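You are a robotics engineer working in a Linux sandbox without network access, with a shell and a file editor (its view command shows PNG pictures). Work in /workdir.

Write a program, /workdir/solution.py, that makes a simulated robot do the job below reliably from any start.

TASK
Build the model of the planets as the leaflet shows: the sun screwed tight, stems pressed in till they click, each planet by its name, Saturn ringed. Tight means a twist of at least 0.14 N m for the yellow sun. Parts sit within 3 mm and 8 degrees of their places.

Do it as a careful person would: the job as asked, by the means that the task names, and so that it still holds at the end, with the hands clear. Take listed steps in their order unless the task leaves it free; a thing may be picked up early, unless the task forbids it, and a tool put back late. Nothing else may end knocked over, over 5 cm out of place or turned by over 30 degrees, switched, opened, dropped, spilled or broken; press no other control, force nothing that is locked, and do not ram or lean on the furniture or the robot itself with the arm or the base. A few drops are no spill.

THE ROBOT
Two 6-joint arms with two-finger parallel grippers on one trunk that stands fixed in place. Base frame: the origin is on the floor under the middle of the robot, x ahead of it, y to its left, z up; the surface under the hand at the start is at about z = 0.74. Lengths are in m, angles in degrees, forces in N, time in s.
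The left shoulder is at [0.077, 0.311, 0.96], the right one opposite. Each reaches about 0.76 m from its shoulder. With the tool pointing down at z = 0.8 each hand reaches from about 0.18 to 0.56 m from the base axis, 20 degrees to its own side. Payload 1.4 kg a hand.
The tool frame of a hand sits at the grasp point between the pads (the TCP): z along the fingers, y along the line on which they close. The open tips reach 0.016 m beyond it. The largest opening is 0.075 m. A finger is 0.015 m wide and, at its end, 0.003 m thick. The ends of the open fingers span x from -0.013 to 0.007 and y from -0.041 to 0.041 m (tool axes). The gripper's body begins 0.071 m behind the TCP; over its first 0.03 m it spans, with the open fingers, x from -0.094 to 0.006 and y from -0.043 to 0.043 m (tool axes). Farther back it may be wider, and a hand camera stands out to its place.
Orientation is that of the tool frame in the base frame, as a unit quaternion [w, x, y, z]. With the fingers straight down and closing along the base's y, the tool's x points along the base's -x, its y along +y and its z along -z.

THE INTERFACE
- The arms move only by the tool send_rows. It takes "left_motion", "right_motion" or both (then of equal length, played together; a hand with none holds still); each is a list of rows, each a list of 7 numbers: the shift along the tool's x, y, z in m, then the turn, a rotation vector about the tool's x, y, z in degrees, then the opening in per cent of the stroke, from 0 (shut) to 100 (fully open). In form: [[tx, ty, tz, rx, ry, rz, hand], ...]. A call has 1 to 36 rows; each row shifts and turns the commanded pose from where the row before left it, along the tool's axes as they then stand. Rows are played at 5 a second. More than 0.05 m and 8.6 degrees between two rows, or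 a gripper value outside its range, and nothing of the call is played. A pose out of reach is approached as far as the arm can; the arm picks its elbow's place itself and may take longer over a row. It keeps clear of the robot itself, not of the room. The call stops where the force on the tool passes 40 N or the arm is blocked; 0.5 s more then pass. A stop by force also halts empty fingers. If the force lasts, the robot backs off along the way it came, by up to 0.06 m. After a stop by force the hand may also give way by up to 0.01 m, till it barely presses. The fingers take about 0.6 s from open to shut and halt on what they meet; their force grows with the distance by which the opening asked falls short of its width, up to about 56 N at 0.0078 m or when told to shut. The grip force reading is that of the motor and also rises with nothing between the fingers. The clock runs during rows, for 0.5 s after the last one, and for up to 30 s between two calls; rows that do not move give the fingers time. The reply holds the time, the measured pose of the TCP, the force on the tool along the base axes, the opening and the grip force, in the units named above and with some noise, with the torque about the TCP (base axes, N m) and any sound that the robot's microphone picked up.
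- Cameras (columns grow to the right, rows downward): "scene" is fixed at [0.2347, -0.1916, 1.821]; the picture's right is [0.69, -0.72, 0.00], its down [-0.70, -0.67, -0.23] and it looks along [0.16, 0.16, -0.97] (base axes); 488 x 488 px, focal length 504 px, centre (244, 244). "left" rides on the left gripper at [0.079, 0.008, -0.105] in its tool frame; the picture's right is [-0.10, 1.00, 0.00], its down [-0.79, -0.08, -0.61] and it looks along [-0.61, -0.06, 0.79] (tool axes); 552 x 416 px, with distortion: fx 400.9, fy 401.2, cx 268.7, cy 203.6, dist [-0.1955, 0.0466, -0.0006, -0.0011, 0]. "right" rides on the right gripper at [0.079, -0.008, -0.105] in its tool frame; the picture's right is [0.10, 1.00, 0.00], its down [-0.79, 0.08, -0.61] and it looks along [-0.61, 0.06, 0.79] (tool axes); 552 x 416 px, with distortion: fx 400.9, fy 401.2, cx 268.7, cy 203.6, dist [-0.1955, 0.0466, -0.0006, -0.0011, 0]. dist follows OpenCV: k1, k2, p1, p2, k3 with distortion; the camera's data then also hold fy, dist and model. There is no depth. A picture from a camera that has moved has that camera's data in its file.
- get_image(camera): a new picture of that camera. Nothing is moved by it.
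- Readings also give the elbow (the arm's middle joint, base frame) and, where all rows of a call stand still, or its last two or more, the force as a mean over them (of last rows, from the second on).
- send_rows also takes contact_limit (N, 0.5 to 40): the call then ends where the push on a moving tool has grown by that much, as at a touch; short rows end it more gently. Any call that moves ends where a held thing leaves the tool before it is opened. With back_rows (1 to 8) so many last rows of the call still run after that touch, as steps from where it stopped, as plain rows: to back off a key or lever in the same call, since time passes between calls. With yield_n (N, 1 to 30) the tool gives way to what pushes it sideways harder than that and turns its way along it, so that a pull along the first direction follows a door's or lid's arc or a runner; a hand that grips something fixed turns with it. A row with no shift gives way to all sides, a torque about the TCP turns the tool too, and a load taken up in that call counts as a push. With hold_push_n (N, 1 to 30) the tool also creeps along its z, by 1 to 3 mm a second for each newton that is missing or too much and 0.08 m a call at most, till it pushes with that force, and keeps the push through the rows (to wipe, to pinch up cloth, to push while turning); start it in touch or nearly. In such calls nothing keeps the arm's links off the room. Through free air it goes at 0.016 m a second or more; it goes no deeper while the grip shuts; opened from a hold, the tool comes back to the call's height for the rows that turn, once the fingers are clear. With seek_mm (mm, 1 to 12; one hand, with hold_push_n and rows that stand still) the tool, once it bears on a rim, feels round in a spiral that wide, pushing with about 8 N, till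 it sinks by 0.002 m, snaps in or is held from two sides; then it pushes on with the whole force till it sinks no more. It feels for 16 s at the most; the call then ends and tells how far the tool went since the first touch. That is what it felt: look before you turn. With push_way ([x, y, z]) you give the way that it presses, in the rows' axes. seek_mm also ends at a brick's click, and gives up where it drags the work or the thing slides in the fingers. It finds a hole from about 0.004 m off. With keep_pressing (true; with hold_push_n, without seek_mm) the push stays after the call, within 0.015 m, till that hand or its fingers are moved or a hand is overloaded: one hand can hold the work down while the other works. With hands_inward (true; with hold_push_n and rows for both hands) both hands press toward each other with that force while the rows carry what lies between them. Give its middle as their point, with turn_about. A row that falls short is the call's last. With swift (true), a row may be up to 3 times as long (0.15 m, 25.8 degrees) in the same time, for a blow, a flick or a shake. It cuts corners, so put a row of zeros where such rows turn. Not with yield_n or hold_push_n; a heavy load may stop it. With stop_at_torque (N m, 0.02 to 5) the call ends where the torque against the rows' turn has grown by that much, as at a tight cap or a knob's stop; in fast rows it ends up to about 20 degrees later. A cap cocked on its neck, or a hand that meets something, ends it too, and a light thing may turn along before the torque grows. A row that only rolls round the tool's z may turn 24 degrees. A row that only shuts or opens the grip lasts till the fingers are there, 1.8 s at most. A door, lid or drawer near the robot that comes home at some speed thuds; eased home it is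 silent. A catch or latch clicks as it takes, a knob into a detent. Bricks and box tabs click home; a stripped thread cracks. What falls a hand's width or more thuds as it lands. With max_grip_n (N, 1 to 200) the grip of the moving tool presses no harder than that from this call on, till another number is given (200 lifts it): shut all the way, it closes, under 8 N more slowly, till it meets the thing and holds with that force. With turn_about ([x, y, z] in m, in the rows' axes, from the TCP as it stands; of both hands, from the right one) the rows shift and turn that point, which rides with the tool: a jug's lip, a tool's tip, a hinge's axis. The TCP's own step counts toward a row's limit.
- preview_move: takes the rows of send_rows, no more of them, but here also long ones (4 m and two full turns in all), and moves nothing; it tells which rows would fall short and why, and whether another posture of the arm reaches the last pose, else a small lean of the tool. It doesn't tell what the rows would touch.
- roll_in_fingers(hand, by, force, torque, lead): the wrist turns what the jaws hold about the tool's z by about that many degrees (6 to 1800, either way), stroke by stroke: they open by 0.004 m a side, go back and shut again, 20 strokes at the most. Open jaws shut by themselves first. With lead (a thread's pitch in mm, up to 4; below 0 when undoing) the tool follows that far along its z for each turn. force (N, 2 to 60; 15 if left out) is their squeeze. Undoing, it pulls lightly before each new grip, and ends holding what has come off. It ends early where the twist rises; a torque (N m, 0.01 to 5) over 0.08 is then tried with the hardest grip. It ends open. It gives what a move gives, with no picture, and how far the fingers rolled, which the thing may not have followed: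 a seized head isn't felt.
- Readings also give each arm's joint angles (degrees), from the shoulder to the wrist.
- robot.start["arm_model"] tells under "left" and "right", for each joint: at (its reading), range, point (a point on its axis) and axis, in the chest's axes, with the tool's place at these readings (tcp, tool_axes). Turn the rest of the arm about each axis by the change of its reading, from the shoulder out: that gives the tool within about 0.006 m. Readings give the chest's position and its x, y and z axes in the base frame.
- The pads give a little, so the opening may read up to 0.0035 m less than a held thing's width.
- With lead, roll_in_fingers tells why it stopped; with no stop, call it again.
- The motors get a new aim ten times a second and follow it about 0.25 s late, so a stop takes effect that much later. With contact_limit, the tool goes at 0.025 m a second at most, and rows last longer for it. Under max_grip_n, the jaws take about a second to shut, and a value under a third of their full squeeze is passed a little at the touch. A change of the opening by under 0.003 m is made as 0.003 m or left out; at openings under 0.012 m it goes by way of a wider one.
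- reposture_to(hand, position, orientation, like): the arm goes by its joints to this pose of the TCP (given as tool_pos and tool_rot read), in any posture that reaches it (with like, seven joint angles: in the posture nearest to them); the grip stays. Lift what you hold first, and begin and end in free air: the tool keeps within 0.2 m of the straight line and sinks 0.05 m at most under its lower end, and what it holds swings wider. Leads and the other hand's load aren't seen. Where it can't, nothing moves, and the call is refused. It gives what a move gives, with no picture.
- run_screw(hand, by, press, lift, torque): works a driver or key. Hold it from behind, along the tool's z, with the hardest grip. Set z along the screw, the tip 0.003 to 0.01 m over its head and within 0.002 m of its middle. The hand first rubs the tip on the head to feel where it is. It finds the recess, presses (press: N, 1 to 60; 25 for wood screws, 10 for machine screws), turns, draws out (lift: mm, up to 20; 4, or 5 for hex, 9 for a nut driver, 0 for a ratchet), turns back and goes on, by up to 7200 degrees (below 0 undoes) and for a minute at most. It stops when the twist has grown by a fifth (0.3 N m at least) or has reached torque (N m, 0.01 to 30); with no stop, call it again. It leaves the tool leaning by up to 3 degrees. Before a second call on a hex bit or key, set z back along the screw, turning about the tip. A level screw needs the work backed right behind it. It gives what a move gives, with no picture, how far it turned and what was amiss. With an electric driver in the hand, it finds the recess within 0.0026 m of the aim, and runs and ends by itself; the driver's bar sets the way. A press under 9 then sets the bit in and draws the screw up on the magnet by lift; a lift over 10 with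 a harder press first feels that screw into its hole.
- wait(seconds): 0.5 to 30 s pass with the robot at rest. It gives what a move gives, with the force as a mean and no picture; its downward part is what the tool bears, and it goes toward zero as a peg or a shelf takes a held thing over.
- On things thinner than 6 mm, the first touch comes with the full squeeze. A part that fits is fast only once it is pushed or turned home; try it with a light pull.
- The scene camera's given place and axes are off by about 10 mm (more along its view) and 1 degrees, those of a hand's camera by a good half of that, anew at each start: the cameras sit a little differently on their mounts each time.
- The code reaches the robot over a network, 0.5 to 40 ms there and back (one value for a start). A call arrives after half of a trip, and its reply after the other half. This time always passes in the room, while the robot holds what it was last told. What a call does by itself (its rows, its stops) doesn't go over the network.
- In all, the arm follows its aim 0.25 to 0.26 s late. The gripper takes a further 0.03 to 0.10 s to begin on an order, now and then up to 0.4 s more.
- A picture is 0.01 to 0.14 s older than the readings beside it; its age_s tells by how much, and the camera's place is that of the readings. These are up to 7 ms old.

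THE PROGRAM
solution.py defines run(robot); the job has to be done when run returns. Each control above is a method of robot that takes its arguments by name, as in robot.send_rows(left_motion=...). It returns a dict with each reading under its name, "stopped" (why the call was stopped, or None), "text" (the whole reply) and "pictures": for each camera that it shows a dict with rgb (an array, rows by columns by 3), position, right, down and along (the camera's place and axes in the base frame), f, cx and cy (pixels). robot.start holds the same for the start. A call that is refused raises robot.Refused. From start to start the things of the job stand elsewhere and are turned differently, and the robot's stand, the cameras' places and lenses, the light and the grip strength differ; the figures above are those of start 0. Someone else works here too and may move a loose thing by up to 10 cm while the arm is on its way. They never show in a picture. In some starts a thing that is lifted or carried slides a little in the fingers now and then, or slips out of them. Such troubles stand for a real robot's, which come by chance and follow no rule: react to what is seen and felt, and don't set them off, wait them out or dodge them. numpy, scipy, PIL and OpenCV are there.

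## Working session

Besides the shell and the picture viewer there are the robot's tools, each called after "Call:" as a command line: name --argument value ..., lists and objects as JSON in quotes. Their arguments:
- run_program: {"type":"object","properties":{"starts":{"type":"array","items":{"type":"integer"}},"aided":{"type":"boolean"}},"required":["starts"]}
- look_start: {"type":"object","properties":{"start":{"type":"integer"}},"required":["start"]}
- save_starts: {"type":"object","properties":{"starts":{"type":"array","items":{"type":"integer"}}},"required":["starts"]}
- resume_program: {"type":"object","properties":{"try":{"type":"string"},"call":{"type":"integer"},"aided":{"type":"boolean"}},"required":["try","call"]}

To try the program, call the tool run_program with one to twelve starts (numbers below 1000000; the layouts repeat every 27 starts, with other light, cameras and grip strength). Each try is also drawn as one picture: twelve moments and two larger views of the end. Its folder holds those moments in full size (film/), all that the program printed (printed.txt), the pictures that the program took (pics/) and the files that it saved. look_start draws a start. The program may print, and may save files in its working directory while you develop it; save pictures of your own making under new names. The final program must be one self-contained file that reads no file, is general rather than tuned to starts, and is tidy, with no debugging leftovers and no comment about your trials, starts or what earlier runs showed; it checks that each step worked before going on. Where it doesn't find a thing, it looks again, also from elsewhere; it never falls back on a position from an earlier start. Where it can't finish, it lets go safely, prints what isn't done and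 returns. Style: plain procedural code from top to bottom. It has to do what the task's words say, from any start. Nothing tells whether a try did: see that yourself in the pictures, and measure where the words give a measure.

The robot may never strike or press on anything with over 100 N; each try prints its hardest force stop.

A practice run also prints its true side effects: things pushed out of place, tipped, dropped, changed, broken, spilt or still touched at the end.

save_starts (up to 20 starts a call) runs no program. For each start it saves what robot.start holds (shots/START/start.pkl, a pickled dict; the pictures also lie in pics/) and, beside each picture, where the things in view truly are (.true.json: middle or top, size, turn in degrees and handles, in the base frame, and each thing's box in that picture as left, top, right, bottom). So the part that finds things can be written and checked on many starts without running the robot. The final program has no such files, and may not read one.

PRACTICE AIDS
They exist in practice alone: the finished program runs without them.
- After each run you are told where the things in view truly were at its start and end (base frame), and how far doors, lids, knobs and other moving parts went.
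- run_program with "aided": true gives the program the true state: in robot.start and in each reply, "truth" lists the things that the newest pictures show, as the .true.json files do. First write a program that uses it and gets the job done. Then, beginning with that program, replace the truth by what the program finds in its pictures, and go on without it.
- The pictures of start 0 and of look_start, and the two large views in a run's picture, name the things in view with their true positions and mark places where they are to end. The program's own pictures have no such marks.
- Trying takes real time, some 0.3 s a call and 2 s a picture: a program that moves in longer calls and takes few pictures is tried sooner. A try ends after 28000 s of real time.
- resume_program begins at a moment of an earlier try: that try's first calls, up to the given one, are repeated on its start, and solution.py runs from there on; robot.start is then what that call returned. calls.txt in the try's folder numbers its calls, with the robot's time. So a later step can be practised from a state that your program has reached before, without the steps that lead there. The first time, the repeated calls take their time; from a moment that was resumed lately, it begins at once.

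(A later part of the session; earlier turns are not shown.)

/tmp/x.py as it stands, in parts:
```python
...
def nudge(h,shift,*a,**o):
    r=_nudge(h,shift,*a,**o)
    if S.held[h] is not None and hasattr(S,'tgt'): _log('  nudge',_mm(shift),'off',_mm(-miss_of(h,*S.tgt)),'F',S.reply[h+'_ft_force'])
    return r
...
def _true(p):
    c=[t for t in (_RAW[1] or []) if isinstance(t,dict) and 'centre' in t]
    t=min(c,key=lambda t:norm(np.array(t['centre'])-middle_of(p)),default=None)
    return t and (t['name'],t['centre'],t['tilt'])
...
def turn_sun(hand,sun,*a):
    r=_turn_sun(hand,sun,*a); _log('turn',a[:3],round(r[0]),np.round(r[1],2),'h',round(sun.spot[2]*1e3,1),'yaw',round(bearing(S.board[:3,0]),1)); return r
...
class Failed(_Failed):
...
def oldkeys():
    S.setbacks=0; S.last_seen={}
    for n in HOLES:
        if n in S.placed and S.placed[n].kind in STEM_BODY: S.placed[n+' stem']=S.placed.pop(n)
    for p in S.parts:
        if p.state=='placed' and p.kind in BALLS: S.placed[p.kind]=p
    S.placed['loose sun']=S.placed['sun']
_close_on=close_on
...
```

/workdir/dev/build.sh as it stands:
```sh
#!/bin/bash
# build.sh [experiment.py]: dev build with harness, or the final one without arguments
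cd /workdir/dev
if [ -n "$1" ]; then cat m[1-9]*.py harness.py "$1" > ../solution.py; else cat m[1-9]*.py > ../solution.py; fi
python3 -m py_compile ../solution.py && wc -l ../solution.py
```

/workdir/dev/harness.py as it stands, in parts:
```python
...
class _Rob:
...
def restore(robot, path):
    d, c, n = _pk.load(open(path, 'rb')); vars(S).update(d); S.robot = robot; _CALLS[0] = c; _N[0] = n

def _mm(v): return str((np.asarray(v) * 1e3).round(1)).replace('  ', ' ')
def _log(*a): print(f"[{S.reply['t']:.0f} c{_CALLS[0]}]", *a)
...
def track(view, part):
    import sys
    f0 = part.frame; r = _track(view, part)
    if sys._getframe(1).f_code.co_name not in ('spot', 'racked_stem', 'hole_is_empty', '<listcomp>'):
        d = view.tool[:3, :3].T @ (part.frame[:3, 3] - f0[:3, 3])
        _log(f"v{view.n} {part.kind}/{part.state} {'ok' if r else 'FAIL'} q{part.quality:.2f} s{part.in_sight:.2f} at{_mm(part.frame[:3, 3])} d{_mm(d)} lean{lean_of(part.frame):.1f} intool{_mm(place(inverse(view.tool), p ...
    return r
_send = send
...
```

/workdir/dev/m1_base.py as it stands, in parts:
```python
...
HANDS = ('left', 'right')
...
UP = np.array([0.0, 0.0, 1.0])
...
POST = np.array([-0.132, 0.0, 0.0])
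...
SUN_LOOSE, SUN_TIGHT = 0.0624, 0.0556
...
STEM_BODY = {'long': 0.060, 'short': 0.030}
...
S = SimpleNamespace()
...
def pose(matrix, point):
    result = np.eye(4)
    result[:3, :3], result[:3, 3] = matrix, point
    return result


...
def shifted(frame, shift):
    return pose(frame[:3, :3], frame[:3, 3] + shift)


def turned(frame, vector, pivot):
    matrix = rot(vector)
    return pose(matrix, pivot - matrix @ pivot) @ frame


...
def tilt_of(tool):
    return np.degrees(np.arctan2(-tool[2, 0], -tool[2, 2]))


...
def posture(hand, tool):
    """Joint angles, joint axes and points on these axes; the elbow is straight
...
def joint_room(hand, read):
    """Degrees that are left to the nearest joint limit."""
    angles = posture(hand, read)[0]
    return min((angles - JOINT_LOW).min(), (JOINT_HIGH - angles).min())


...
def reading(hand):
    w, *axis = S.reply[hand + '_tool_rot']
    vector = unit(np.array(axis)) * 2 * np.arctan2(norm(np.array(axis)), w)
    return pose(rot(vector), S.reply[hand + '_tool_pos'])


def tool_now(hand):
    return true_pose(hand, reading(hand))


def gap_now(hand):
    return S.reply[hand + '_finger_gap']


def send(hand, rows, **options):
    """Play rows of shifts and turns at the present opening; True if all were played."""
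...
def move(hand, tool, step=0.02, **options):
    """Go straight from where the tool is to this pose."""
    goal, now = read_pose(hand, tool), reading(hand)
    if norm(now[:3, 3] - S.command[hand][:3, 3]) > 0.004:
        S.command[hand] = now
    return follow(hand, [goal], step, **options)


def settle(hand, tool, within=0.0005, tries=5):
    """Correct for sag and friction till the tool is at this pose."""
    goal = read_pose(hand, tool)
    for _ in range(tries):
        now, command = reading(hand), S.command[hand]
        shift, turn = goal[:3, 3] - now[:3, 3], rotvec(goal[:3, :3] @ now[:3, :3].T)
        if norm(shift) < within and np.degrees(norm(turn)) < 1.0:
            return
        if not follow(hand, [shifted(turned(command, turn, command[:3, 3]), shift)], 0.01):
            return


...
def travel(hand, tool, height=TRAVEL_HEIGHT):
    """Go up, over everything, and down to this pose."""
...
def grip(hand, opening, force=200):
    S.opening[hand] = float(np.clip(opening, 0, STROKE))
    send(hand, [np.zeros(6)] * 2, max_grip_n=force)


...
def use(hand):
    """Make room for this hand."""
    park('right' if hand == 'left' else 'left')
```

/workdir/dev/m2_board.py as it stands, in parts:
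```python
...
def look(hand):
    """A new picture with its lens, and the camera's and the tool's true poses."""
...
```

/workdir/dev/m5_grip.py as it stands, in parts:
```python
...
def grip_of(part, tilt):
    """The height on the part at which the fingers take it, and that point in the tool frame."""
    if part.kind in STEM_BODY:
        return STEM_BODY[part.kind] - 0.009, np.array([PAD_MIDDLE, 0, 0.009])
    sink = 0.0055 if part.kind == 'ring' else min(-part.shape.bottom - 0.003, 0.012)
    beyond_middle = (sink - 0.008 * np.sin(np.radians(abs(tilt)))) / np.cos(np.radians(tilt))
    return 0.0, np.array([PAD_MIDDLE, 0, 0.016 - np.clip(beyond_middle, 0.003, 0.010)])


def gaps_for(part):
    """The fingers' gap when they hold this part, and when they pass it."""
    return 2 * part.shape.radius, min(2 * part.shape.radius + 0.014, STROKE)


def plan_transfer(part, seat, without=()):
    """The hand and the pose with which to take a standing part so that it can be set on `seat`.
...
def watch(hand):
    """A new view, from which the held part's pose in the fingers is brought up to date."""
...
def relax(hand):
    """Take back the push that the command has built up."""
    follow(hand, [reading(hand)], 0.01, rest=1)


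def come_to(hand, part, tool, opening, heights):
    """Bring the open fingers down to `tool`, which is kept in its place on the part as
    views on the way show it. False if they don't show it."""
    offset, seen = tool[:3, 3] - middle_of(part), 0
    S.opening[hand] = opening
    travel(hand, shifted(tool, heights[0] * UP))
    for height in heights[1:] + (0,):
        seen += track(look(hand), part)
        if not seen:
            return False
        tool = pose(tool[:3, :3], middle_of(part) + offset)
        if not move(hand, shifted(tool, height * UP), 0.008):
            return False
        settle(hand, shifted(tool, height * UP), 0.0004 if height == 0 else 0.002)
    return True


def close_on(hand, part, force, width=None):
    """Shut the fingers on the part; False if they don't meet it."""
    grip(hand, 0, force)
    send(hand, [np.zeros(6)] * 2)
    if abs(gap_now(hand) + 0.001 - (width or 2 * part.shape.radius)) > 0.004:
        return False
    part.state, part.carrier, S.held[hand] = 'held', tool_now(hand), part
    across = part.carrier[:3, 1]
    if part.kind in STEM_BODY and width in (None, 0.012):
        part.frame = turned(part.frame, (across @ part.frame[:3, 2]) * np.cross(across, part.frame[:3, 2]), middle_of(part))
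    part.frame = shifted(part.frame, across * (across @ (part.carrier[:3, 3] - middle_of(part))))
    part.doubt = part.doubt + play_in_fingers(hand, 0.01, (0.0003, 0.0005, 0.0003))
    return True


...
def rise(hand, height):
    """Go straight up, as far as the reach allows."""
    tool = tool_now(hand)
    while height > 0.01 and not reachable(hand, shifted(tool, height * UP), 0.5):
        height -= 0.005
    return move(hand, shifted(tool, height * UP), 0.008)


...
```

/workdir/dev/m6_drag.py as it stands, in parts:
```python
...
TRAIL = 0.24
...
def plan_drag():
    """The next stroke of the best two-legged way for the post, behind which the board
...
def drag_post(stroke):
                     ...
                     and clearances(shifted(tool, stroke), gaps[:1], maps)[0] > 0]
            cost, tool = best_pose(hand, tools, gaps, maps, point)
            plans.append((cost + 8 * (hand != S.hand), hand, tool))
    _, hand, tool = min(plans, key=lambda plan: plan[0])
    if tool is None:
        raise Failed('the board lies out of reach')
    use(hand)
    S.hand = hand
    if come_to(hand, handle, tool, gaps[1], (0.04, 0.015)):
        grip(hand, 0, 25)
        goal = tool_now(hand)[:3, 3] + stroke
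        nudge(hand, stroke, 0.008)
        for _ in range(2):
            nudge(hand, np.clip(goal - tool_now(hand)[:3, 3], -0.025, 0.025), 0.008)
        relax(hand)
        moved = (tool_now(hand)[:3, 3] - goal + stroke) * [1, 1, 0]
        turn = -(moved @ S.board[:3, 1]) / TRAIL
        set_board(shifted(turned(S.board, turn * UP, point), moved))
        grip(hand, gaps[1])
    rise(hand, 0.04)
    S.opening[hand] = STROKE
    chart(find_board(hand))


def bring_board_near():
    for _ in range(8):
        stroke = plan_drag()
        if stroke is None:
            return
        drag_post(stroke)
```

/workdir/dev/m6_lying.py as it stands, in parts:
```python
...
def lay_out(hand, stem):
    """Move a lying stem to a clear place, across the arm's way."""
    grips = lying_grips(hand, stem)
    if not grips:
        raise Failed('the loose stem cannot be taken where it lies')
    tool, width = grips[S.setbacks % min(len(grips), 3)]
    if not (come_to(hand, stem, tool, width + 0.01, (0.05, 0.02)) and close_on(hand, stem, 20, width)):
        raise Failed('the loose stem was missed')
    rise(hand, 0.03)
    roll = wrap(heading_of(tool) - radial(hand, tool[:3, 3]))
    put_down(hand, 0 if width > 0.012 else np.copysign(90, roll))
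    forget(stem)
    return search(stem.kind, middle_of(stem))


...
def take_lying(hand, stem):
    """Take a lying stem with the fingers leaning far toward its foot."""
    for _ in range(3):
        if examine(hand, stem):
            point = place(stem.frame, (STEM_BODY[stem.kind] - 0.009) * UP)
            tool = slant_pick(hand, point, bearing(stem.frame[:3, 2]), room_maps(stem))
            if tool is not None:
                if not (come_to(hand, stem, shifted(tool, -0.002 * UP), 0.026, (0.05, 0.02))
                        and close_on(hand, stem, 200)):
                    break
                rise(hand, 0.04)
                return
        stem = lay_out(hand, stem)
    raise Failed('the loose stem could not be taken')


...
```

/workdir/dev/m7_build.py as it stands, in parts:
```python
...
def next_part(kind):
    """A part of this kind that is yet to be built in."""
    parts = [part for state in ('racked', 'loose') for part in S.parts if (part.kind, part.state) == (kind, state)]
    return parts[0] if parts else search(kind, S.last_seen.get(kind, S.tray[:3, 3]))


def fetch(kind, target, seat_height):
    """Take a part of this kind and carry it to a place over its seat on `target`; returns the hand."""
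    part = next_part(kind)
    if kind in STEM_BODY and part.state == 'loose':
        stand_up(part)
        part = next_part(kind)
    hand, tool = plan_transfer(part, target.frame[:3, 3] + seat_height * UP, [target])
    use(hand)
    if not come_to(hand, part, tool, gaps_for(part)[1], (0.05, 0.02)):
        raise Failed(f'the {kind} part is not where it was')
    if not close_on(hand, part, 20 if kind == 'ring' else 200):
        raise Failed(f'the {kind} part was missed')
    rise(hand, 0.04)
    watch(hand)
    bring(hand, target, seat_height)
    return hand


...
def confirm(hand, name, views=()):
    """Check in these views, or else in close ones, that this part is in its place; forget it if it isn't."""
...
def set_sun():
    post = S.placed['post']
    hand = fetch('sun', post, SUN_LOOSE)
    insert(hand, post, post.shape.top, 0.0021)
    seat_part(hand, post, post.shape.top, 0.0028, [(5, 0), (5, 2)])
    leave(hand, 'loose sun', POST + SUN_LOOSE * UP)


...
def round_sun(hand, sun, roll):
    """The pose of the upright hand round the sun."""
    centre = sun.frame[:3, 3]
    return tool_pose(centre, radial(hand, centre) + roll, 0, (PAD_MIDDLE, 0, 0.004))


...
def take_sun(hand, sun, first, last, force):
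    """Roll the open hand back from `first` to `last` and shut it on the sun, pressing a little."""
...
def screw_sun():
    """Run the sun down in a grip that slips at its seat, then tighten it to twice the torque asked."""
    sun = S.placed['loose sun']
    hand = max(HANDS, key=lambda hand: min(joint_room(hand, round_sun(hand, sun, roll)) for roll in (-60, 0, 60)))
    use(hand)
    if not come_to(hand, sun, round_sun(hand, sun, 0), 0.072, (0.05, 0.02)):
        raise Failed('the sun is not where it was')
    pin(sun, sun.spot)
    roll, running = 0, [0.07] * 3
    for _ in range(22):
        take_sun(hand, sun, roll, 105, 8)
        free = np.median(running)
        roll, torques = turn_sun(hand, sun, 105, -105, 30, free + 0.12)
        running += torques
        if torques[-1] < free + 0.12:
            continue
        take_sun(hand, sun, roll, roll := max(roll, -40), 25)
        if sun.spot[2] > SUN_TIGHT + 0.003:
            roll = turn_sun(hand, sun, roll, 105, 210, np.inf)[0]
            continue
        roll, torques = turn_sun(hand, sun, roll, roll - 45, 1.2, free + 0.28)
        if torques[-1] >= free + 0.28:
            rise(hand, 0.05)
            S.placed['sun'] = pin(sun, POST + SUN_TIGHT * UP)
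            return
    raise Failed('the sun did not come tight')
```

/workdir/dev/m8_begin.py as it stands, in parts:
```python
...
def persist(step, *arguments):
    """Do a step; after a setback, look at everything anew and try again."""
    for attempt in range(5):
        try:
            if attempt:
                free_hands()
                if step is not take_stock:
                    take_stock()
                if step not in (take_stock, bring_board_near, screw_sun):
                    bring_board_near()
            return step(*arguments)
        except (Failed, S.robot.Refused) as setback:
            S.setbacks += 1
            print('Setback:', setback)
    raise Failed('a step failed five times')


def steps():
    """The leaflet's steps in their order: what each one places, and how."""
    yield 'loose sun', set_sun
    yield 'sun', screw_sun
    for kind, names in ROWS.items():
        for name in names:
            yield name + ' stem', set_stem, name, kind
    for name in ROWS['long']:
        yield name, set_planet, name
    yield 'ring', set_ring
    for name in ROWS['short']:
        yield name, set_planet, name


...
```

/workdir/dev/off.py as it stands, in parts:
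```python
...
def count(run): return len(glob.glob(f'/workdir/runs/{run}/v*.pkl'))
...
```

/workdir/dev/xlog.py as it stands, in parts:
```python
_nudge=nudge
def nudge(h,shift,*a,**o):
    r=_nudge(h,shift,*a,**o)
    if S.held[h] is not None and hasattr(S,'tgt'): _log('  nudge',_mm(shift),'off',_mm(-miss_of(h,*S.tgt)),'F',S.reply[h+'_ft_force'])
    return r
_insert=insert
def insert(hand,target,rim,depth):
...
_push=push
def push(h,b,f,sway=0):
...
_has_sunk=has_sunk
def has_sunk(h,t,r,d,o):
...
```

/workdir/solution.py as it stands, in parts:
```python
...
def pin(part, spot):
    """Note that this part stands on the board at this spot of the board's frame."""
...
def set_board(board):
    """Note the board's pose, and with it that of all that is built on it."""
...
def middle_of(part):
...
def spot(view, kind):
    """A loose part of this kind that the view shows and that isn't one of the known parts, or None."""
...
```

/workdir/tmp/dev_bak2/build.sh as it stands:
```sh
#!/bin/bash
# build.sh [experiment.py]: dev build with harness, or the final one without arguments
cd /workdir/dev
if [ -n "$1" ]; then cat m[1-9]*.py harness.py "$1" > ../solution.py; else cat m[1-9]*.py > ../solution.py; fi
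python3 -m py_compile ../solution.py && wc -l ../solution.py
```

```bash
cd /workdir; cat dev/x16.py; grep -v '^$' runs/034_start3/printed.txt | head -40 | cut -c1-260; echo ======; grep -v '^$' runs/035_start3/printed.txt | head -70 | cut -c1-260
```

```text
_close_on=close_on
def close_on(hand,part,*a):
    v=look(hand); track(v,part); _log('before',_mm(tool_now(hand)[:3,3]),_mm(S.command[hand][:3,3]-reading(hand)[:3,3]),S.reply[hand+'_ft_force'],_true(part))
    for o in (0.064,0.060,0.056):
        grip(hand,o,200); look(hand); _log('at',o,_true(part))
    r=_close_on(hand,part,*a); look(hand); return r
_follow=follow
def follow(hand,*a,**o):
    r=_follow(hand,*a,**o); _log('  f',_mm(tool_now(hand)[:3,3]),_mm(S.command[hand][:3,3]-reading(hand)[:3,3]),S.reply[hand+'_ft_force']); return r
def run(robot):
    restore(_Rob(robot),'/workdir/runs/024_start3/ck_Neptune.pkl'); oldkeys()
    set_ring(); checkpoint('ring')
[1456 c1306] ['post', 'Mercury stem', 'Venus stem', 'Earth stem', 'Mars stem', 'Jupiter stem', 'Saturn stem', 'Neptune stem', 'sun', 'Venus', 'Mars', 'Saturn', 'Neptune', 'loose sun'] [('sun', 'placed'), ('ring', 'loose'), ('short', 'loose'), ('Mercury', 'loos
[1466 c1309] travel l [638.1 393.1 815.5] head40 tilt30 room20
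[1466 c1310] v287 ring/loose ok q0.87 s1.00 at[642.8 398.7 762.2] d[-1.7 1.3 -6.5] lean1.0 intool[20.4 1.8 49.5]
[1467 c1312] v288 ring/loose ok q0.88 s1.00 at[643.3 398.1 761.7] d[ 0.2 -0.8 0.4] lean0.9 intool[ 8.9 -0.6 30.4]
[1478 c1319] l {'max_grip_n': 20} stop: None F [4.4, 0.7, 0.5] gap 0.0 tool [639.7 391.6 779. ] tilt30.8 cmd-read [-1.3 -1.  2.5] []
[1479 c1320] FAILED the ring part was missed fetch<set_ring<run<<module><_run_code
Traceback (most recent call last):
  File "solution.py", line 2336, in run
    set_ring(); checkpoint('ring')
    ~~~~~~~~^^
  File "solution.py", line 1937, in set_ring
    hand = fetch('ring', saturn, 0.002)
  File "solution.py", line 1886, in fetch
    raise Failed(f'the {kind} part was missed')
<run_path>.Failed: the ring part was missed
======
[1461 c1307]   f [ 273.8 -459.8 950.6] [-3.9 -0.4 -0.6] [3.0, 0.2, 1.3]
[1465 c1308]   f [639.3 391.8 826.5] [ -1.4  1.1 -10.9] [0.8, 0.4, 0.6]
[1466 c1309]   f [637.7 393.5 810.8] [-0.8 0.8 -6.3] [-9.0, -0.9, -0.2]
[1466 c1309] travel l [638.1 393.1 815.5] head40 tilt30 room17
[1466 c1310] v287 ring/loose ok q0.85 s1.00 at[642.2 398.3 762.6] d[-1.1 1.5 -7.3] lean1.0 intool[18.1 0.6 45.2]
[1467 c1311]   f [634.9 391.8 789.3] [0.3 0.8 3. ] [-0.9, 0.7, -0.2]
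[1468 c1312]   f [635.3 392.1 790.1] [0.2 1.3 5.2] [5.6, 0.9, 0.0]
[1469 c1313]   f [635.5 392.5 792.2] [-0.1 1.2 5.5] [9.5, 1.4, -1.4]
[1469 c1314] v288 ring/loose ok q0.88 s1.00 at[644. 398.2 761.3] d[-0.5 -1.3 1.8] lean0.9 intool[ 6.8 -1.1 31.7]
[1470 c1315]   f [638.9 393.5 781.1] [-2. -1.3 -9.8] [-2.6, -0.4, 1.7]
[1471 c1316]   f [636.3 392.5 768. ] [-1.2 -1.4 -6.8] [-7.5, -1.1, 0.4]
[1472 c1317]   f [637.3 392.3 769.8] [-1.5 -1.3 -5.5] [-5.6, -0.6, 0.3]
[1472 c1318]   f [635.9 391. 767.3] [-0.4 0.1 -1.7] [-11.9, -0.2, 0.4]
[1473 c1319]   f [635.9 392.3 770.9] [ 0.7 0.2 -1.5] [-3.9, -0.9, -0.7]
[1474 c1320]   f [636.9 392.9 770.2] [ 0.8 -0.3 -0.6] [-3.2, -0.2, -0.9]
[1474 c1321] v289 ring/loose ok q0.82 s1.00 at[644. 398.5 760.6] d[0.1 0.3 0.7] lean0.9 intool[-3.1 -0.1 12.8]
[1474 c1321] before [636.9 392.9 770.2] [ 0.8 -0.3 -0.6] [-3.2, -0.2, -0.9] ('planet ring', [0.632, 0.41, 0.755], 0)
[1475 c1322] l {'max_grip_n': 200} stop: None F [-4.2, -1.1, -0.8] gap 0.0636 tool [638.2 393.1 775.2] tilt30.1 cmd-read [-0.5 -0.6 -5.7] []
[1475 c1323] at 0.064 ('planet ring', [0.632, 0.41, 0.755], 0)
[1476 c1324] l {'max_grip_n': 200} stop: None F [-0.4, 0.6, 0.2] gap 0.0596 tool [638.3 393. 775.1] tilt30.1 cmd-read [-0.6 -0.5 -5.6] []
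[1476 c1325] at 0.06 ('planet ring', [0.632, 0.41, 0.755], 0)
[1477 c1326] l {'max_grip_n': 200} stop: None F [0.0, 1.0, 0.0] gap 0.0566 tool [638.3 393. 775.1] tilt30.1 cmd-read [-0.6 -0.5 -5.6] []
[1477 c1327] at 0.056 ('planet ring', [0.635, 0.411, 0.755], 0)
[1478 c1328] l {'max_grip_n': 20} stop: None F [0.2, 0.0, -0.4] gap 0.0559 tool [638.3 393. 775.1] tilt30.1 cmd-read [-0.6 -0.5 -5.6] []
[1481 c1331]   f [637.2 392.5 811.3] [1.1 0.5 3.8] [-10.2, -0.7, -1.8]
[1481 c1332] v294 ring/held q0.41/0.80 s0.92 d[-2.2 -0.  0.3] lean0.6 intool[-1.8 -0. 16.8] gap0.0559
[1485 c1333]   f [471.8 17.9 920.9] [ 1.5 -2.3 4.1] [1.3, -0.3, -0.2]
[1485 c1333] travel l [473.2 15.6 925. ] head-35 tilt30 room44
[1485 c1334] v295 ring/held q0.80/0.81 s0.90 d[-0.2 -0.1 0.3] lean0.3 intool[-2. -0.1 17.1] gap0.0559
[1487 c1335]   f [474.2 13.9 903.9] [-1.1 1.6 -4.4] [-7.3, 4.5, 0.3]
[1487 c1335] travel l [473.2 15.6 899.4] head-35 tilt30 room49
[1487 c1336] v296 ring/held q0.83/0.78 s0.89 d[-0.1 -0.1 0.2] lean0.8 intool[-2.1 -0.2 17.3] gap0.0559
[1487 c1336] v296 Saturn/placed ok q0.58 s1.00 at[478.6  8.3 837.7] d[ 1. -0.  0.3] lean0.1 intool[27.7 -1.6 60.5]
[1489 c1337]   f [469.7 15.3 884. ] [-0.6 0.8 -4.7] [-4.1, 2.6, -1.0]
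[1489 c1338] v297 ring/held q0.81/0.80 s0.89 d[-0.1 -0.  0.1] lean0.0 intool[-2.2 -0.2 17.3] gap0.0559
[1489 c1338] v297 Saturn/placed ok q0.60 s0.70 at[478.9  8.4 838.4] d[ 0.6 -0.  0.4] lean0.0 intool[12.5 -0. 45.2]
[1490 c1339]   f [471.4 14.8 874.7] [-1.6 0.6 -5.9] [-1.7, 2.0, 0.3]
[1490 c1340] v298 ring/held q0.82/0.81 s0.83 d[-0. 0. 0.] lean0.1 intool[-2.3 -0.2 17.4] gap0.0559
[1490 c1340] v298 Saturn/placed ok q0.85 s0.57 at[479.7  8.7 838.4] d[0.5 0. 0.3] lean0.0 intool[ 8.9 0. 36.6]
[1491 c1341]   f [472.1 14.7 874.2] [-2.4 0.8 -7.4] [0.5, 0.7, 1.0]
[1491 c1341]   nudge [-0.1 0.1 -2. ] off [-47.2 53.7 28.3] F [0.5, 0.7, 1.0]
[1492 c1342]   f [470.7 14.8 870.1] [-1.5 0.9 -5.3] [0.8, -0.4, 0.5]
[1492 c1342]   nudge [-0.5 0.2 -2. ] off [-48.6 53.8 24.1] F [0.8, -0.4, 0.5]
[1493 c1343]   f [471.3 14.9 868.3] [-1.7 0.9 -5.5] [-0.1, 0.0, 0.7]
[1493 c1343]   nudge [ 0.3 0.1 -2. ] off [-48.1 53.9 22.4] F [-0.1, 0.0, 0.7]
[1493 c1344] v299 ring/held q0.68/0.66 s0.72 d[-0.1 -0.  0.1] lean0.1 intool[-2.4 -0.2 17.5] gap0.0559
[1493 c1344] v299 Saturn/placed ok q0.89 s0.45 at[479.8  8.6 838.4] d[0.5 0.1 0.4] lean0.0 intool[ 5.5 0. 31.3]
[1494 c1345]   f [471.5 14.7 865.1] [-1.9 1.1 -4.3] [0.6, 0.1, 1.2]
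[1494 c1345]   nudge [-0. 0. -2.] off [-47.8 53.9 19. ] F [0.6, 0.1, 1.2]
[1494 c1346]   f [470.9 15. 863.7] [-1.5 1. -4.9] [1.0, -0.3, 0.2]
[1494 c1346]   nudge [-0.1 0.1 -2. ] off [-48.4 54.1 17.6] F [1.0, -0.3, 0.2]
[1495 c1347]   f [471.1 14.6 862. ] [-1.4 1.3 -5.2] [0.3, 1.0, 1.4]
[1495 c1347]   nudge [ 0.2 0. -2. ] off [-48.2 53.8 15.9] F [0.3, 1.0, 1.4]
[1495 c1348] v300 ring/held q0.80/0.73 s0.55 d[ 0. -0. 0.] lean0.1 intool[-2.4 -0.2 17.5] gap0.0559
[1495 c1348] v300 Saturn/placed ok q0.87 s0.52 at[479.4  8.7 839.1] d[ 0. -0.2 -0.1] lean0.0 intool[ 2.4 0. 25. ]
[1496 c1349]   f [471.6 15.1 860.5] [-2.  1.2 -5.7] [-1.1, -0.1, 0.9]
[1496 c1349]   nudge [-0.2 0.2 -2. ] off [-47.5 54.2 14.1] F [-1.1, -0.1, 0.9]
[1497 c1350]   f [468.3 16.7 854.1] [ -6.2  4.5 -10.5] [-0.1, -0.1, 1.4]
[1497 c1350] push2.5/0 off [-2.8 1.9 -1.2] lean0.9 F [-0.1, -0.1, 1.4] T [0.01, -0.01, 0.01] lead [0.  1.  0.2 1.1 0.3 0.2]  []
[1497 c1351] v301 ring/held q0.48/0.60 s0.90 d[-0.4 0.  0.8] lean0.3 intool[-2.8 -0.2 18.2] gap0.0559
[1497 c1351] v301 Saturn/placed FAIL q0.37 s1.00 at[479.  9.2 839.5] d[0. 0. 0.] lean0.0 intool[-4.5 0. 19.1]
[1498 c1352]   f [468.6 15.3 853.9] [-2.2 2.3 -5.2] [2.4, -0.3, 2.1]
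[1498 c1352] SEAT ring [-1.2 -0.6 -2.1] ('planet ring', [0.479, 0.02, 0.838], 1)
[1500 c1353] l {'max_grip_n': 200} stop: None F [1.3, -0.6, -0.8] gap 0.0708 tool [467.2 15.8 851.3] tilt29.3 cmd-read [-0.8 1.9 -2.7] []
[1501 c1354]   f [466.5 15.6 883.4] [0.7 0.2 2.9] [2.2, -0.8, -2.8]
[1501 c1355] v302 ring/placed ok q0.69 s1.00 at[477.5  9.3 840.9] d[ 2.5 -0.3 -0.4] lean0.1 intool[ 9.7 1.4 43.2]
[1501 c1355] shows ring 302 True
checkpoint ring call 1355 t 1501.2
```

```bash
cd /workdir/dev; python3 - <<'E'
import re
s=open('m1_base.py').read()
s=s.replace("""        if not follow(hand, [shifted(turned(command, turn, command[:3, 3]), shift)], 0.01):
            return
""","""        if not follow(hand, [shifted(turned(command, turn, command[:3, 3]), shift)], 0.01, rest=3 * (within < 0.001)):
            return
""")
open('m1_base.py','w').write(s)
s=open('m5_grip.py').read()
s=s.replace("sink = 0.0055 if part.kind == 'ring'","sink = 0.007 if part.kind == 'ring'")
s=s.replace("""        if not move(hand, shifted(tool, height * UP), 0.008):
            return False""","""        if not move(hand, shifted(tool, height * UP), 0.008, rest=3 * (height == 0)):
            return False""")
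open('m5_grip.py','w').write(s)
E
cat > x16.py <<'E'
_close_on=close_on
def close_on(hand,part,*a):
    v=look(hand); track(v,part); _log('before',_mm(tool_now(hand)[:3,3]),_mm(S.command[hand][:3,3]-reading(hand)[:3,3]),S.reply[hand+'_ft_force'],_true(part))
    for i in range(3): follow(hand,[S.command[hand]])
    r=_close_on(hand,part,*a); look(hand); return r
_follow=follow
def follow(hand,*a,**o):
    r=_follow(hand,*a,**o); _log('  f',o,_mm(tool_now(hand)[:3,3]),_mm(S.command[hand][:3,3]-reading(hand)[:3,3]),S.reply[hand+'_ft_force']); return r
def run(robot):
    restore(_Rob(robot),'/workdir/runs/024_start3/ck_Neptune.pkl'); oldkeys()
    part=next_part('ring'); target=S.placed['Saturn']
    hand,tool=plan_transfer(part,target.frame[:3,3]+0.002*UP,[target]); use(hand)
    come_to(hand,part,tool,gaps_for(part)[1],(0.05,0.02)); close_on(hand,part,20); rise(hand,0.04); watch(hand)
E
cat xlib.py xlog.py xfull.py x16.py > /tmp/x.py; ./build.sh /tmp/x.py
```

```text
2345 ../solution.py
```

Call:
resume_program --try "024_start3" --call 1306 --aided true

```text
start 3: the program ran to its end; ended at 1482 s after 21 calls; force stops 0; side effects: sm ring is still touched; picture: runs/036_start3/film.png
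truly, at the start (base frame, m): planet board middle [0.515, 0.083, 0.77], turned -84.0 degrees; grey planet middle [0.513, -0.276, 0.754], turned -89.0 degrees; cream planet middle [0.447, -0.197, 0.757], turned -89.0 degrees; blue planet middle [0.581, -0.274, 0.757], turned -89.0 degrees; red planet middle [0.512, -0.196, 0.755], turned -89.0 degrees; orange planet middle [0.652, -0.193, 0.766], turned -89.0 degrees; planet ring middle [0.632, 0.41, 0.755], turned -90.0 degrees; beige planet middle [0.653, -0.273, 0.762], turned -89.0 degrees; teal planet middle [0.448, -0.277, 0.76], turned -89.0 degrees; purple planet middle [0.58, -0.194, 0.759], turned -89.0 degrees; short silver stem middle [0.391, 0.317, 0.749], turned 156.0 degrees; long gold stem middle [0.435, 0.4, 0.786], turned -90.0 degrees; short silver stem middle [0.48, 0.33, 0.771], turned -90.0 degrees; long gold stem middle [0.48, 0.4, 0.786], turned -90.0 degrees; short silver stem middle [0.525, 0.33, 0.771], turned -90.0 degrees; long gold stem middle [0.525, 0.4, 0.786], turned -90.0 degrees
truly, at the end (base frame, m): planet board middle [0.399, 0.041, 0.77], turned -47.0 degrees; grey planet middle [0.513, -0.276, 0.754], turned -89.0 degrees; cream planet middle [0.394, 0.112, 0.833], turned -63.0 degrees; blue planet middle [0.581, -0.274, 0.757], turned -89.0 degrees; red planet middle [0.432, 0.071, 0.831], turned -66.0 degrees; orange planet middle [0.651, -0.193, 0.766], turned -89.0 degrees; planet ring middle [0.635, 0.411, 0.787], turned -83.0 degrees; beige planet middle [0.479, 0.02, 0.838], turned -53.0 degrees; teal planet middle [0.448, -0.277, 0.76], turned -89.0 degrees; short silver stem middle [0.39, 0.317, 0.749], turned 174.0 degrees; long gold stem middle [0.394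, 0.112, 0.79], turned -132.0 degrees; short silver stem middle [0.316, 0.071, 0.775], turned -140.0 degrees; long gold stem middle [0.432, 0.072, 0.79], turned -135.0 degrees; short silver stem middle [0.352, 0.033, 0.775], turned -136.0 degrees; long gold stem middle [0.479, 0.02, 0.79], turned -135.0 degrees; short silver stem middle [0.397, -0.016, 0.775], turned -138.0 degrees
[1461 c1307]   f {'rest': 1} [ 273.8 -459.8 950.6] [-3.9 -0.4 -0.6] [3.0, 0.2, 1.3]
[1465 c1308]   f {'rest': 1} [638. 391.7 823.8] [ 0.1 1.5 -8.7] [-5.5, -0.4, -0.1]
[1466 c1309]   f {'rest': 0} [638. 393.7 811.4] [ 0.4 1.1 -5. ] [-17.1, -1.5, -0.3]
[1466 c1309] travel l [638.3 393.2 815.1] head40 tilt30 room18
[1466 c1310] v287 ring/loose ok q0.84 s1.00 at[642.6 398.6 762. ] d[-1.3 1.4 -6.5] lean1.1 intool[18.9 0.7 46.1]
[1467 c1311]   f {'rest': 0} [636.7 392.3 791.3] [-0.9 0.6 -0. ] [-16.2, -1.9, 0.4]
[1467 c1312] v288 ring/loose ok q0.88 s1.00 at[643.5 397.7 761.7] d[ 0.1 -1.2 0.3] lean1.1 intool[ 7.3 -0.3 30. ]
[1469 c1313]   f {'rest': 3} [638. 392.1 776.3] [-1.5 -0.2 -5.1] [0.0, -0.1, 0.9]
[1470 c1314]   f {'rest': 3} [636. 392.2 767.6] [-0.8 -0.3 -1.8] [-3.8, -0.4, 1.2]
[1472 c1315]   f {'rest': 3} [636.3 392.3 767.5] [-0.5 -0.5 1.8] [5.2, 0.5, 0.7]
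[1473 c1316]   f {'rest': 3} [635.5 392.4 768.2] [ 0.8 -0.8 4.5] [-1.8, 0.2, -0.8]
[1474 c1317]   f {'rest': 3} [637. 392. 770.3] [ 0.4 -0.8 5.3] [1.4, 0.7, -1.0]
[1476 c1318]   f {'rest': 3} [637. 392. 770.3] [ 0.1 -0.8 6. ] [1.1, 0.3, -1.1]
[1476 c1319] v289 ring/loose ok q0.80 s1.00 at[644.3 397.5 761. ] d[-0.2 -0.7 0.9] lean1.0 intool[-3.3 -0.4 12.6]
[1476 c1319] before [637. 392. 770.3] [ 0.1 -0.8 6. ] [1.1, 0.3, -1.1] ('planet ring', [0.632, 0.41, 0.755], 0)
[1476 c1320]   f {} [637. 392. 770.3] [ 0.1 -0.8 6. ] [1.9, 0.3, -0.8]
[1477 c1321]   f {} [637. 392. 770.3] [ 0.1 -0.8 6. ] [2.0, 0.0, -0.9]
[1478 c1322]   f {} [637. 392. 770.3] [ 0.1 -0.8 6. ] [1.5, 0.2, -0.8]
[1480 c1323] l {'max_grip_n': 20} stop: None F [-3.4, 0.0, 0.0] gap 0.056 tool [637. 391.3 775.4] tilt30.1 cmd-read [-0. -0.1 1. ] []
[1482 c1326]   f {} [635.9 391. 807.9] [1.2 0.5 7.4] [-1.1, -0.3, -1.8]
[1482 c1327] v291 ring/held q0.19!/0.88 s0.85 d[-3.7 -0.2 1.1] lean0.7 intool[-4.7 -0.2 18.3] gap0.056
```

```bash
cd /workdir/dev; cat > x17.py <<'E'
def show(t,hand): _log(t,_mm(tool_now(hand)[:3,3]),_mm(S.command[hand][:3,3]-reading(hand)[:3,3]),S.reply[hand+'_ft_force'],gap_now(hand),(posture(hand,S.command[hand])[0]-posture(hand,reading(hand))[0]).round(2))
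def run(robot):
    restore(_Rob(robot),'/workdir/runs/024_start3/ck_Neptune.pkl'); oldkeys()
    part=next_part('ring'); target=S.placed['Saturn']
    hand,tool=plan_transfer(part,target.frame[:3,3]+0.002*UP,[target]); use(hand)
    S.opening[hand]=0.072
    travel(hand,shifted(tool,0.05*UP)); show('travel',hand)
    Z=[np.zeros(6)]*2
    for k,dz in enumerate((-0.008,0.008,-0.008,0.003,0.003,-0.002)):
        nudge(hand,dz*UP,rest=2); show(f'nudge {dz}',hand)
        if k%2==0:
            _send(hand,Z,max_grip_n=200); show(' maxgrip only',hand)
        S.opening[hand]=0.072 if k%2 else 0.068; _send(hand,Z); show(' opening only',hand)
        S.opening[hand]=0.062; _send(hand,Z,max_grip_n=200); show(' both',hand)
        S.opening[hand]=0.072; _send(hand,Z,max_grip_n=200); show(' both',hand)
E
cat xlib.py xlog.py xfull.py x17.py > /tmp/x.py; ./build.sh /tmp/x.py
```

```text
2347 ../solution.py
```

Call:
resume_program --try "024_start3" --call 1306 --aided true

```text
start 3: the program ran to its end; ended at 1494 s after 30 calls; force stops 0; side effects: none; picture: runs/037_start3/film.png
truly, at the start (base frame, m): planet board middle [0.515, 0.083, 0.77], turned -84.0 degrees; grey planet middle [0.513, -0.276, 0.754], turned -89.0 degrees; cream planet middle [0.447, -0.197, 0.757], turned -89.0 degrees; blue planet middle [0.581, -0.274, 0.757], turned -89.0 degrees; red planet middle [0.512, -0.196, 0.755], turned -89.0 degrees; orange planet middle [0.652, -0.193, 0.766], turned -89.0 degrees; planet ring middle [0.632, 0.41, 0.755], turned -90.0 degrees; beige planet middle [0.653, -0.273, 0.762], turned -89.0 degrees; teal planet middle [0.448, -0.277, 0.76], turned -89.0 degrees; purple planet middle [0.58, -0.194, 0.759], turned -89.0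 degrees; short silver stem middle [0.391, 0.317, 0.749], turned 156.0 degrees; long gold stem middle [0.435, 0.4, 0.786], turned -90.0 degrees; short silver stem middle [0.48, 0.33, 0.771], turned -90.0 degrees; long gold stem middle [0.48, 0.4, 0.786], turned -90.0 degrees; short silver stem middle [0.525, 0.33, 0.771], turned -90.0 degrees; long gold stem middle [0.525, 0.4, 0.786], turned -90.0 degrees
truly, at the end (base frame, m): planet board middle [0.399, 0.041, 0.77], turned -47.0 degrees; grey planet middle [0.513, -0.276, 0.754], turned -89.0 degrees; cream planet middle [0.394, 0.112, 0.833], turned -63.0 degrees; blue planet middle [0.581, -0.274, 0.757], turned -89.0 degrees; red planet middle [0.432, 0.071, 0.831], turned -66.0 degrees; orange planet middle [0.651, -0.193, 0.766], turned -89.0 degrees; planet ring middle [0.632, 0.41, 0.755], turned -90.0 degrees; beige planet middle [0.479, 0.02, 0.838], turned -53.0 degrees; teal planet middle [0.448, -0.277, 0.76], turned -89.0 degrees; short silver stem middle [0.39, 0.317, 0.749], turned 175.0 degrees; long gold stem middle [0.394, 0.112, 0.79], turned -132.0 degrees; short silver stem middle [0.316, 0.071, 0.775], turned -140.0 degrees; long gold stem middle [0.432, 0.072, 0.79], turned -135.0 degrees; short silver stem middle [0.352, 0.033, 0.775], turned -136.0 degrees; long gold stem middle [0.479, 0.02, 0.79], turned -135.0 degrees; short silver stem middle [0.397, -0.016, 0.775], turned -138.0 degrees
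 [-2.  0.5 -7. ] [-3.7, 0.4, -0.1] 0.0715 [ 0.17  0.38  0.8  -0.64  0.81 -0.17]
[1474 c1317]  both [639.2 394.3 812.2] [-2.1 0.3 -7.6] [-4.6, -0.2, 0.2] 0.0616 [ 0.2  -0.02  1.75 -1.3   0.84 -0.17]
[1475 c1318]  both [638.4 394. 807.7] [-1.3 0.6 -3.1] [4.2, 1.7, -0.2] 0.0715 [ 0.18  0.23  0.25 -0.15  0.87 -0.09]
[1476 c1319] nudge -0.008 [638.7 394.4 801.5] [-1.5 0.3 -4.8] [3.2, 0.0, 0.6] 0.0715 [ 0.21  0.43  0.23 -0.22  0.85 -0.16]
[1477 c1320]  maxgrip only [638.7 394.4 801.5] [-1.5 0.3 -4.8] [2.5, 0.8, -0.4] 0.0715 [ 0.21  0.43  0.23 -0.22  0.85 -0.16]
[1478 c1321]  opening only [639.3 394.1 803.4] [-2.1 0.6 -6.7] [-4.0, -1.2, 0.3] 0.0676 [ 0.16  0.41  0.67 -0.54  0.81 -0.18]
[1479 c1322]  both [639. 394.1 800.9] [-1.8 0.6 -4.3] [-0.2, 0.2, -1.4] 0.0616 [ 0.17  0.25  0.47 -0.29  0.83 -0.19]
[1480 c1323]  both [638.7 394.2 802. ] [-1.5 0.5 -5.3] [-4.1, -1.2, -1.0] 0.0715 [ 0.18  0.46  0.29 -0.31  0.84 -0.18]
[1481 c1324] nudge 0.003 [640.2 394.2 806.9] [-3.1 0.4 -7.2] [-6.0, 0.2, 0.3] 0.0715 [ 0.12 -0.01  1.58 -0.94  0.64 -0.22]
[1482 c1325]  opening only [640.2 394.2 806.9] [-3.1 0.4 -7.2] [-5.7, -0.7, 0.1] 0.0715 [ 0.12 -0.01  1.58 -0.94  0.64 -0.22]
[1483 c1326]  both [638. 394.4 801.4] [-0.8 0.3 -1.8] [3.7, 0.2, -0.4] 0.0616 [ 0.19  0.4  -0.39  0.28  0.75 -0.17]
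[1484 c1327]  both [639.1 394.5 805.9] [-1.9 0.1 -6.3] [-4.9, -0.7, -0.1] 0.0715 [ 0.15  0.01  1.39 -1.02  0.61 -0.17]
[1486 c1328] nudge 0.003 [640.7 394.8 811. ] [-3.6 -0.3 -8.4] [-5.1, -0.8, 0.1] 0.0715 [ 0.18 -0.5   2.84 -1.71  0.65 -0.26]
[1486 c1329]  maxgrip only [640.7 394.8 811. ] [-3.6 -0.3 -8.4] [-5.2, -0.6, -0.6] 0.0715 [ 0.18 -0.5   2.84 -1.71  0.65 -0.26]
[1487 c1330]  opening only [640.9 394.1 811.1] [-3.8 0.4 -8.5] [-0.4, 0.5, 1.3] 0.0676 [ 0.07 -0.64  3.14 -1.89  0.52 -0.24]
[1488 c1331]  both [638. 393.9 804.2] [-0.8 0.8 -1.6] [5.0, 0.0, -0.5] 0.0616 [ 0.08 -0.    0.4  -0.29  0.51 -0.27]
[1490 c1332]  both [637.8 394.3 804.1] [-0.6 0.4 -1.5] [-0.1, -0.4, 0.1] 0.0715 [ 0.15  0.17  0.04 -0.05  0.65 -0.21]
[1491 c1333] nudge -0.002 [639. 393.5 807.6] [-1.9 1.1 -7. ] [11.9, 2.7, 0.0] 0.0715 [ 0.05  0.08  1.41 -1.14  0.57 -0.27]
[1492 c1334]  opening only [638.6 393.7 806.5] [-1.5 0.9 -5.9] [3.7, 0.8, 1.1] 0.0715 [ 0.08  0.02  1.32 -1.09  0.6  -0.26]
[1493 c1335]  both [637.5 393.5 803.2] [-0.3 1.2 -2.7] [2.4, 0.6, -0.1] 0.0616 [ 0.05  0.04  0.6  -0.66  0.54 -0.27]
[1494 c1336]  both [636.5 393.1 801.2] [ 0.7 1.6 -0.6] [5.6, 0.8, 0.1] 0.0715 [ 0.02  0.69 -1.19  0.51  0.52 -0.23]
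```

```bash
cd /workdir/dev; python3 - <<'E'
def sub(f,a,b,n=1):
    s=open(f).read(); assert s.count(a)>=1,(f,a); open(f,'w').write(s.replace(a,b) if n==0 else s.replace(a,b,n))
sub('m1_base.py',", 0.01, rest=3 * (within < 0.001)):",", 0.01):")
sub('m5_grip.py',"sink = 0.007 if part.kind == 'ring'","sink = 0.009 if part.kind == 'ring'")
sub('m5_grip.py',"""    views on the way show it. False if they don't show it.\"\"\"""","""    views on the way show it. Returns the pose that they came to.\"\"\"""")
sub('m5_grip.py',"""        if not seen:
            return False
        tool = pose(tool[:3, :3], middle_of(part) + offset)
        if not move(hand, shifted(tool, height * UP), 0.008, rest=3 * (height == 0)):
            return False
        settle(hand, shifted(tool, height * UP), 0.0004 if height == 0 else 0.002)
    return True


def close_on(hand, part, force, width=None):
    \"\"\"Shut the fingers on the part; False if they don't meet it.\"\"\"
    grip(hand, 0, force)
    send(hand, [np.zeros(6)] * 2)
    if abs(gap_now(hand) + 0.001 - (width or 2 * part.shape.radius)) > 0.004:
        return False
    part.state, part.carrier, S.held[hand] = 'held', tool_now(hand), part
    across = part.carrier[:3, 1]
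    if part.kind in STEM_BODY and width in (None, 0.012):
""","""        if not seen:
            raise Failed(f'the {part.kind} part is not where it was')
        tool = pose(tool[:3, :3], middle_of(part) + offset)
        if not move(hand, shifted(tool, height * UP), 0.008):
            raise Failed(f'the hand was stopped on its way to the {part.kind} part')
        settle(hand, shifted(tool, height * UP), 0.001 if height == 0 else 0.002, 3)
    return tool


def take(hand, part, tool, gaps, force):
    \"\"\"Come down on the part and shut the fingers on it. As their motion shakes the arm,
    it is put right once more when they are nearly there.\"\"\"
    tool = come_to(hand, part, tool, gaps[1], (0.05, 0.02))
    grip(hand, gaps[0] + 0.005)
    settle(hand, tool, 0.0007, 4)
    grip(hand, 0, force)
    send(hand, [np.zeros(6)] * 2)
    if abs(gap_now(hand) + 0.001 - gaps[0]) > 0.004:
        raise Failed(f'the {part.kind} part was missed')
    part.state, part.carrier, S.held[hand] = 'held', tool_now(hand), part
    across = part.carrier[:3, 1]
    if part.kind in STEM_BODY and gaps[0] < 0.013:
""")
sub('m5_grip.py',"""(0.0003, 0.0005, 0.0003))
    return True
""","""(0.0003, 0.0005, 0.0003))
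    rise(hand, 0.04)
""")
sub('m6_drag.py',"""    if come_to(hand, handle, tool, gaps[1], (0.04, 0.015)):
        grip(hand, 0, 25)
        goal = tool_now(hand)[:3, 3] + stroke
        nudge(hand, stroke, 0.008)
        for _ in range(2):
            nudge(hand, np.clip(goal - tool_now(hand)[:3, 3], -0.025, 0.025), 0.008)
        relax(hand)
        moved = (tool_now(hand)[:3, 3] - goal + stroke) * [1, 1, 0]
        turn = -(moved @ S.board[:3, 1]) / TRAIL
        set_board(shifted(turned(S.board, turn * UP, point), moved))
        grip(hand, gaps[1])
""","""    come_to(hand, handle, tool, gaps[1], (0.04, 0.015))
    grip(hand, 0, 25)
    goal = tool_now(hand)[:3, 3] + stroke
    nudge(hand, stroke, 0.008)
    for _ in range(2):
        nudge(hand, np.clip(goal - tool_now(hand)[:3, 3], -0.025, 0.025), 0.008)
    relax(hand)
    moved = (tool_now(hand)[:3, 3] - goal + stroke) * [1, 1, 0]
    turn = -(moved @ S.board[:3, 1]) / TRAIL
    set_board(shifted(turned(S.board, turn * UP, point), moved))
    grip(hand, gaps[1])
""")
sub('m6_drag.py',"""        stroke = plan_drag()
        if stroke is None:""","""        stroke = None if 'loose sun' in S.placed else plan_drag()
        if stroke is None:""")
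sub('m6_lying.py',"""    if not (come_to(hand, stem, tool, width + 0.01, (0.05, 0.02)) and close_on(hand, stem, 20, width)):
        raise Failed('the loose stem was missed')
    rise(hand, 0.03)
""","""    take(hand, stem, tool, (width, width + 0.01), 20)
""")
sub('m6_lying.py',"""                if not (come_to(hand, stem, shifted(tool, -0.002 * UP), 0.026, (0.05, 0.02))
                        and close_on(hand, stem, 200)):
                    break
                rise(hand, 0.04)
                return
""","""                return take(hand, stem, shifted(tool, -0.002 * UP), gaps_for(stem), 200)
""")
sub('m7_build.py',"""    if not come_to(hand, part, tool, gaps_for(part)[1], (0.05, 0.02)):
        raise Failed(f'the {kind} part is not where it was')
    if not close_on(hand, part, 20 if kind == 'ring' else 200):
        raise Failed(f'the {kind} part was missed')
    rise(hand, 0.04)
""","""    take(hand, part, tool, gaps_for(part), 20 if kind == 'ring' else 200)
""")
sub('m7_build.py',"""    sun = S.placed['loose sun']
    hand = max(HANDS, key=lambda hand: min(joint_room(hand, round_sun(hand, sun, roll)) for roll in (-60, 0, 60)))
    use(hand)
    if not come_to(hand, sun, round_sun(hand, sun, 0), 0.072, (0.05, 0.02)):
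        raise Failed('the sun is not where it was')
    pin(sun, sun.spot)
""","""    fresh = 'loose sun' not in S.placed
    if fresh:
        set_sun()
    sun = S.placed['loose sun']
    hand = max(HANDS, key=lambda hand: min(joint_room(hand, round_sun(hand, sun, roll)) for roll in (-60, 0, 60)))
    use(hand)
    if not fresh:
        confirm(hand, 'loose sun')
    come_to(hand, sun, round_sun(hand, sun, 0), 0.072, (0.05, 0.02))
    pin(sun, sun.spot)
""")
sub('m7_build.py',"""        take_sun(hand, sun, roll, roll := max(roll, -40), 25)
        if sun.spot[2] > SUN_TIGHT + 0.003:
            roll = turn_sun(hand, sun, roll, 105, 210, np.inf)[0]
            continue
        roll, torques = turn_sun(hand, sun, roll, roll - 45, 1.2, free + 0.28)
        if torques[-1] >= free + 0.28:
            rise(hand, 0.05)
            S.placed['sun'] = pin(sun, POST + SUN_TIGHT * UP)
""","""        start = max(roll, -40)
        take_sun(hand, sun, roll, start, 25)
        if sun.spot[2] > SUN_TIGHT + 0.003:
            roll = turn_sun(hand, sun, start, 105, 210, np.inf)[0]
            continue
        roll, torques = turn_sun(hand, sun, start, start - 45, 1.2, free + 0.28)
        if torques[-1] >= free + 0.28:
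            rise(hand, 0.05)
            S.placed['sun'] = pin(S.placed.pop('loose sun'), POST + SUN_TIGHT * UP)
""")
sub('m8_begin.py',"""    yield 'loose sun', set_sun
""","")
sub('m8_begin.py',"(take_stock, bring_board_near, screw_sun)","(take_stock, bring_board_near)")
sub('xfull.py',"    S.placed['loose sun']=S.placed['sun']","")
E
cat >> xfull.py <<'E'

_take=take
def take(hand,part,tool,gaps,force):
    _take(hand,part,tool,gaps,force); _log('TOOK',part.kind,hand,f'tilt{tilt_of(tool):.0f} room{joint_room(hand,tool):.0f}')
E
cat xlib.py xlog.py xfull.py > /tmp/x.py; ./build.sh /tmp/x.py; python3 -m pyflakes ../solution.py 2>/dev/null | head
```

```text
2334 ../solution.py
```

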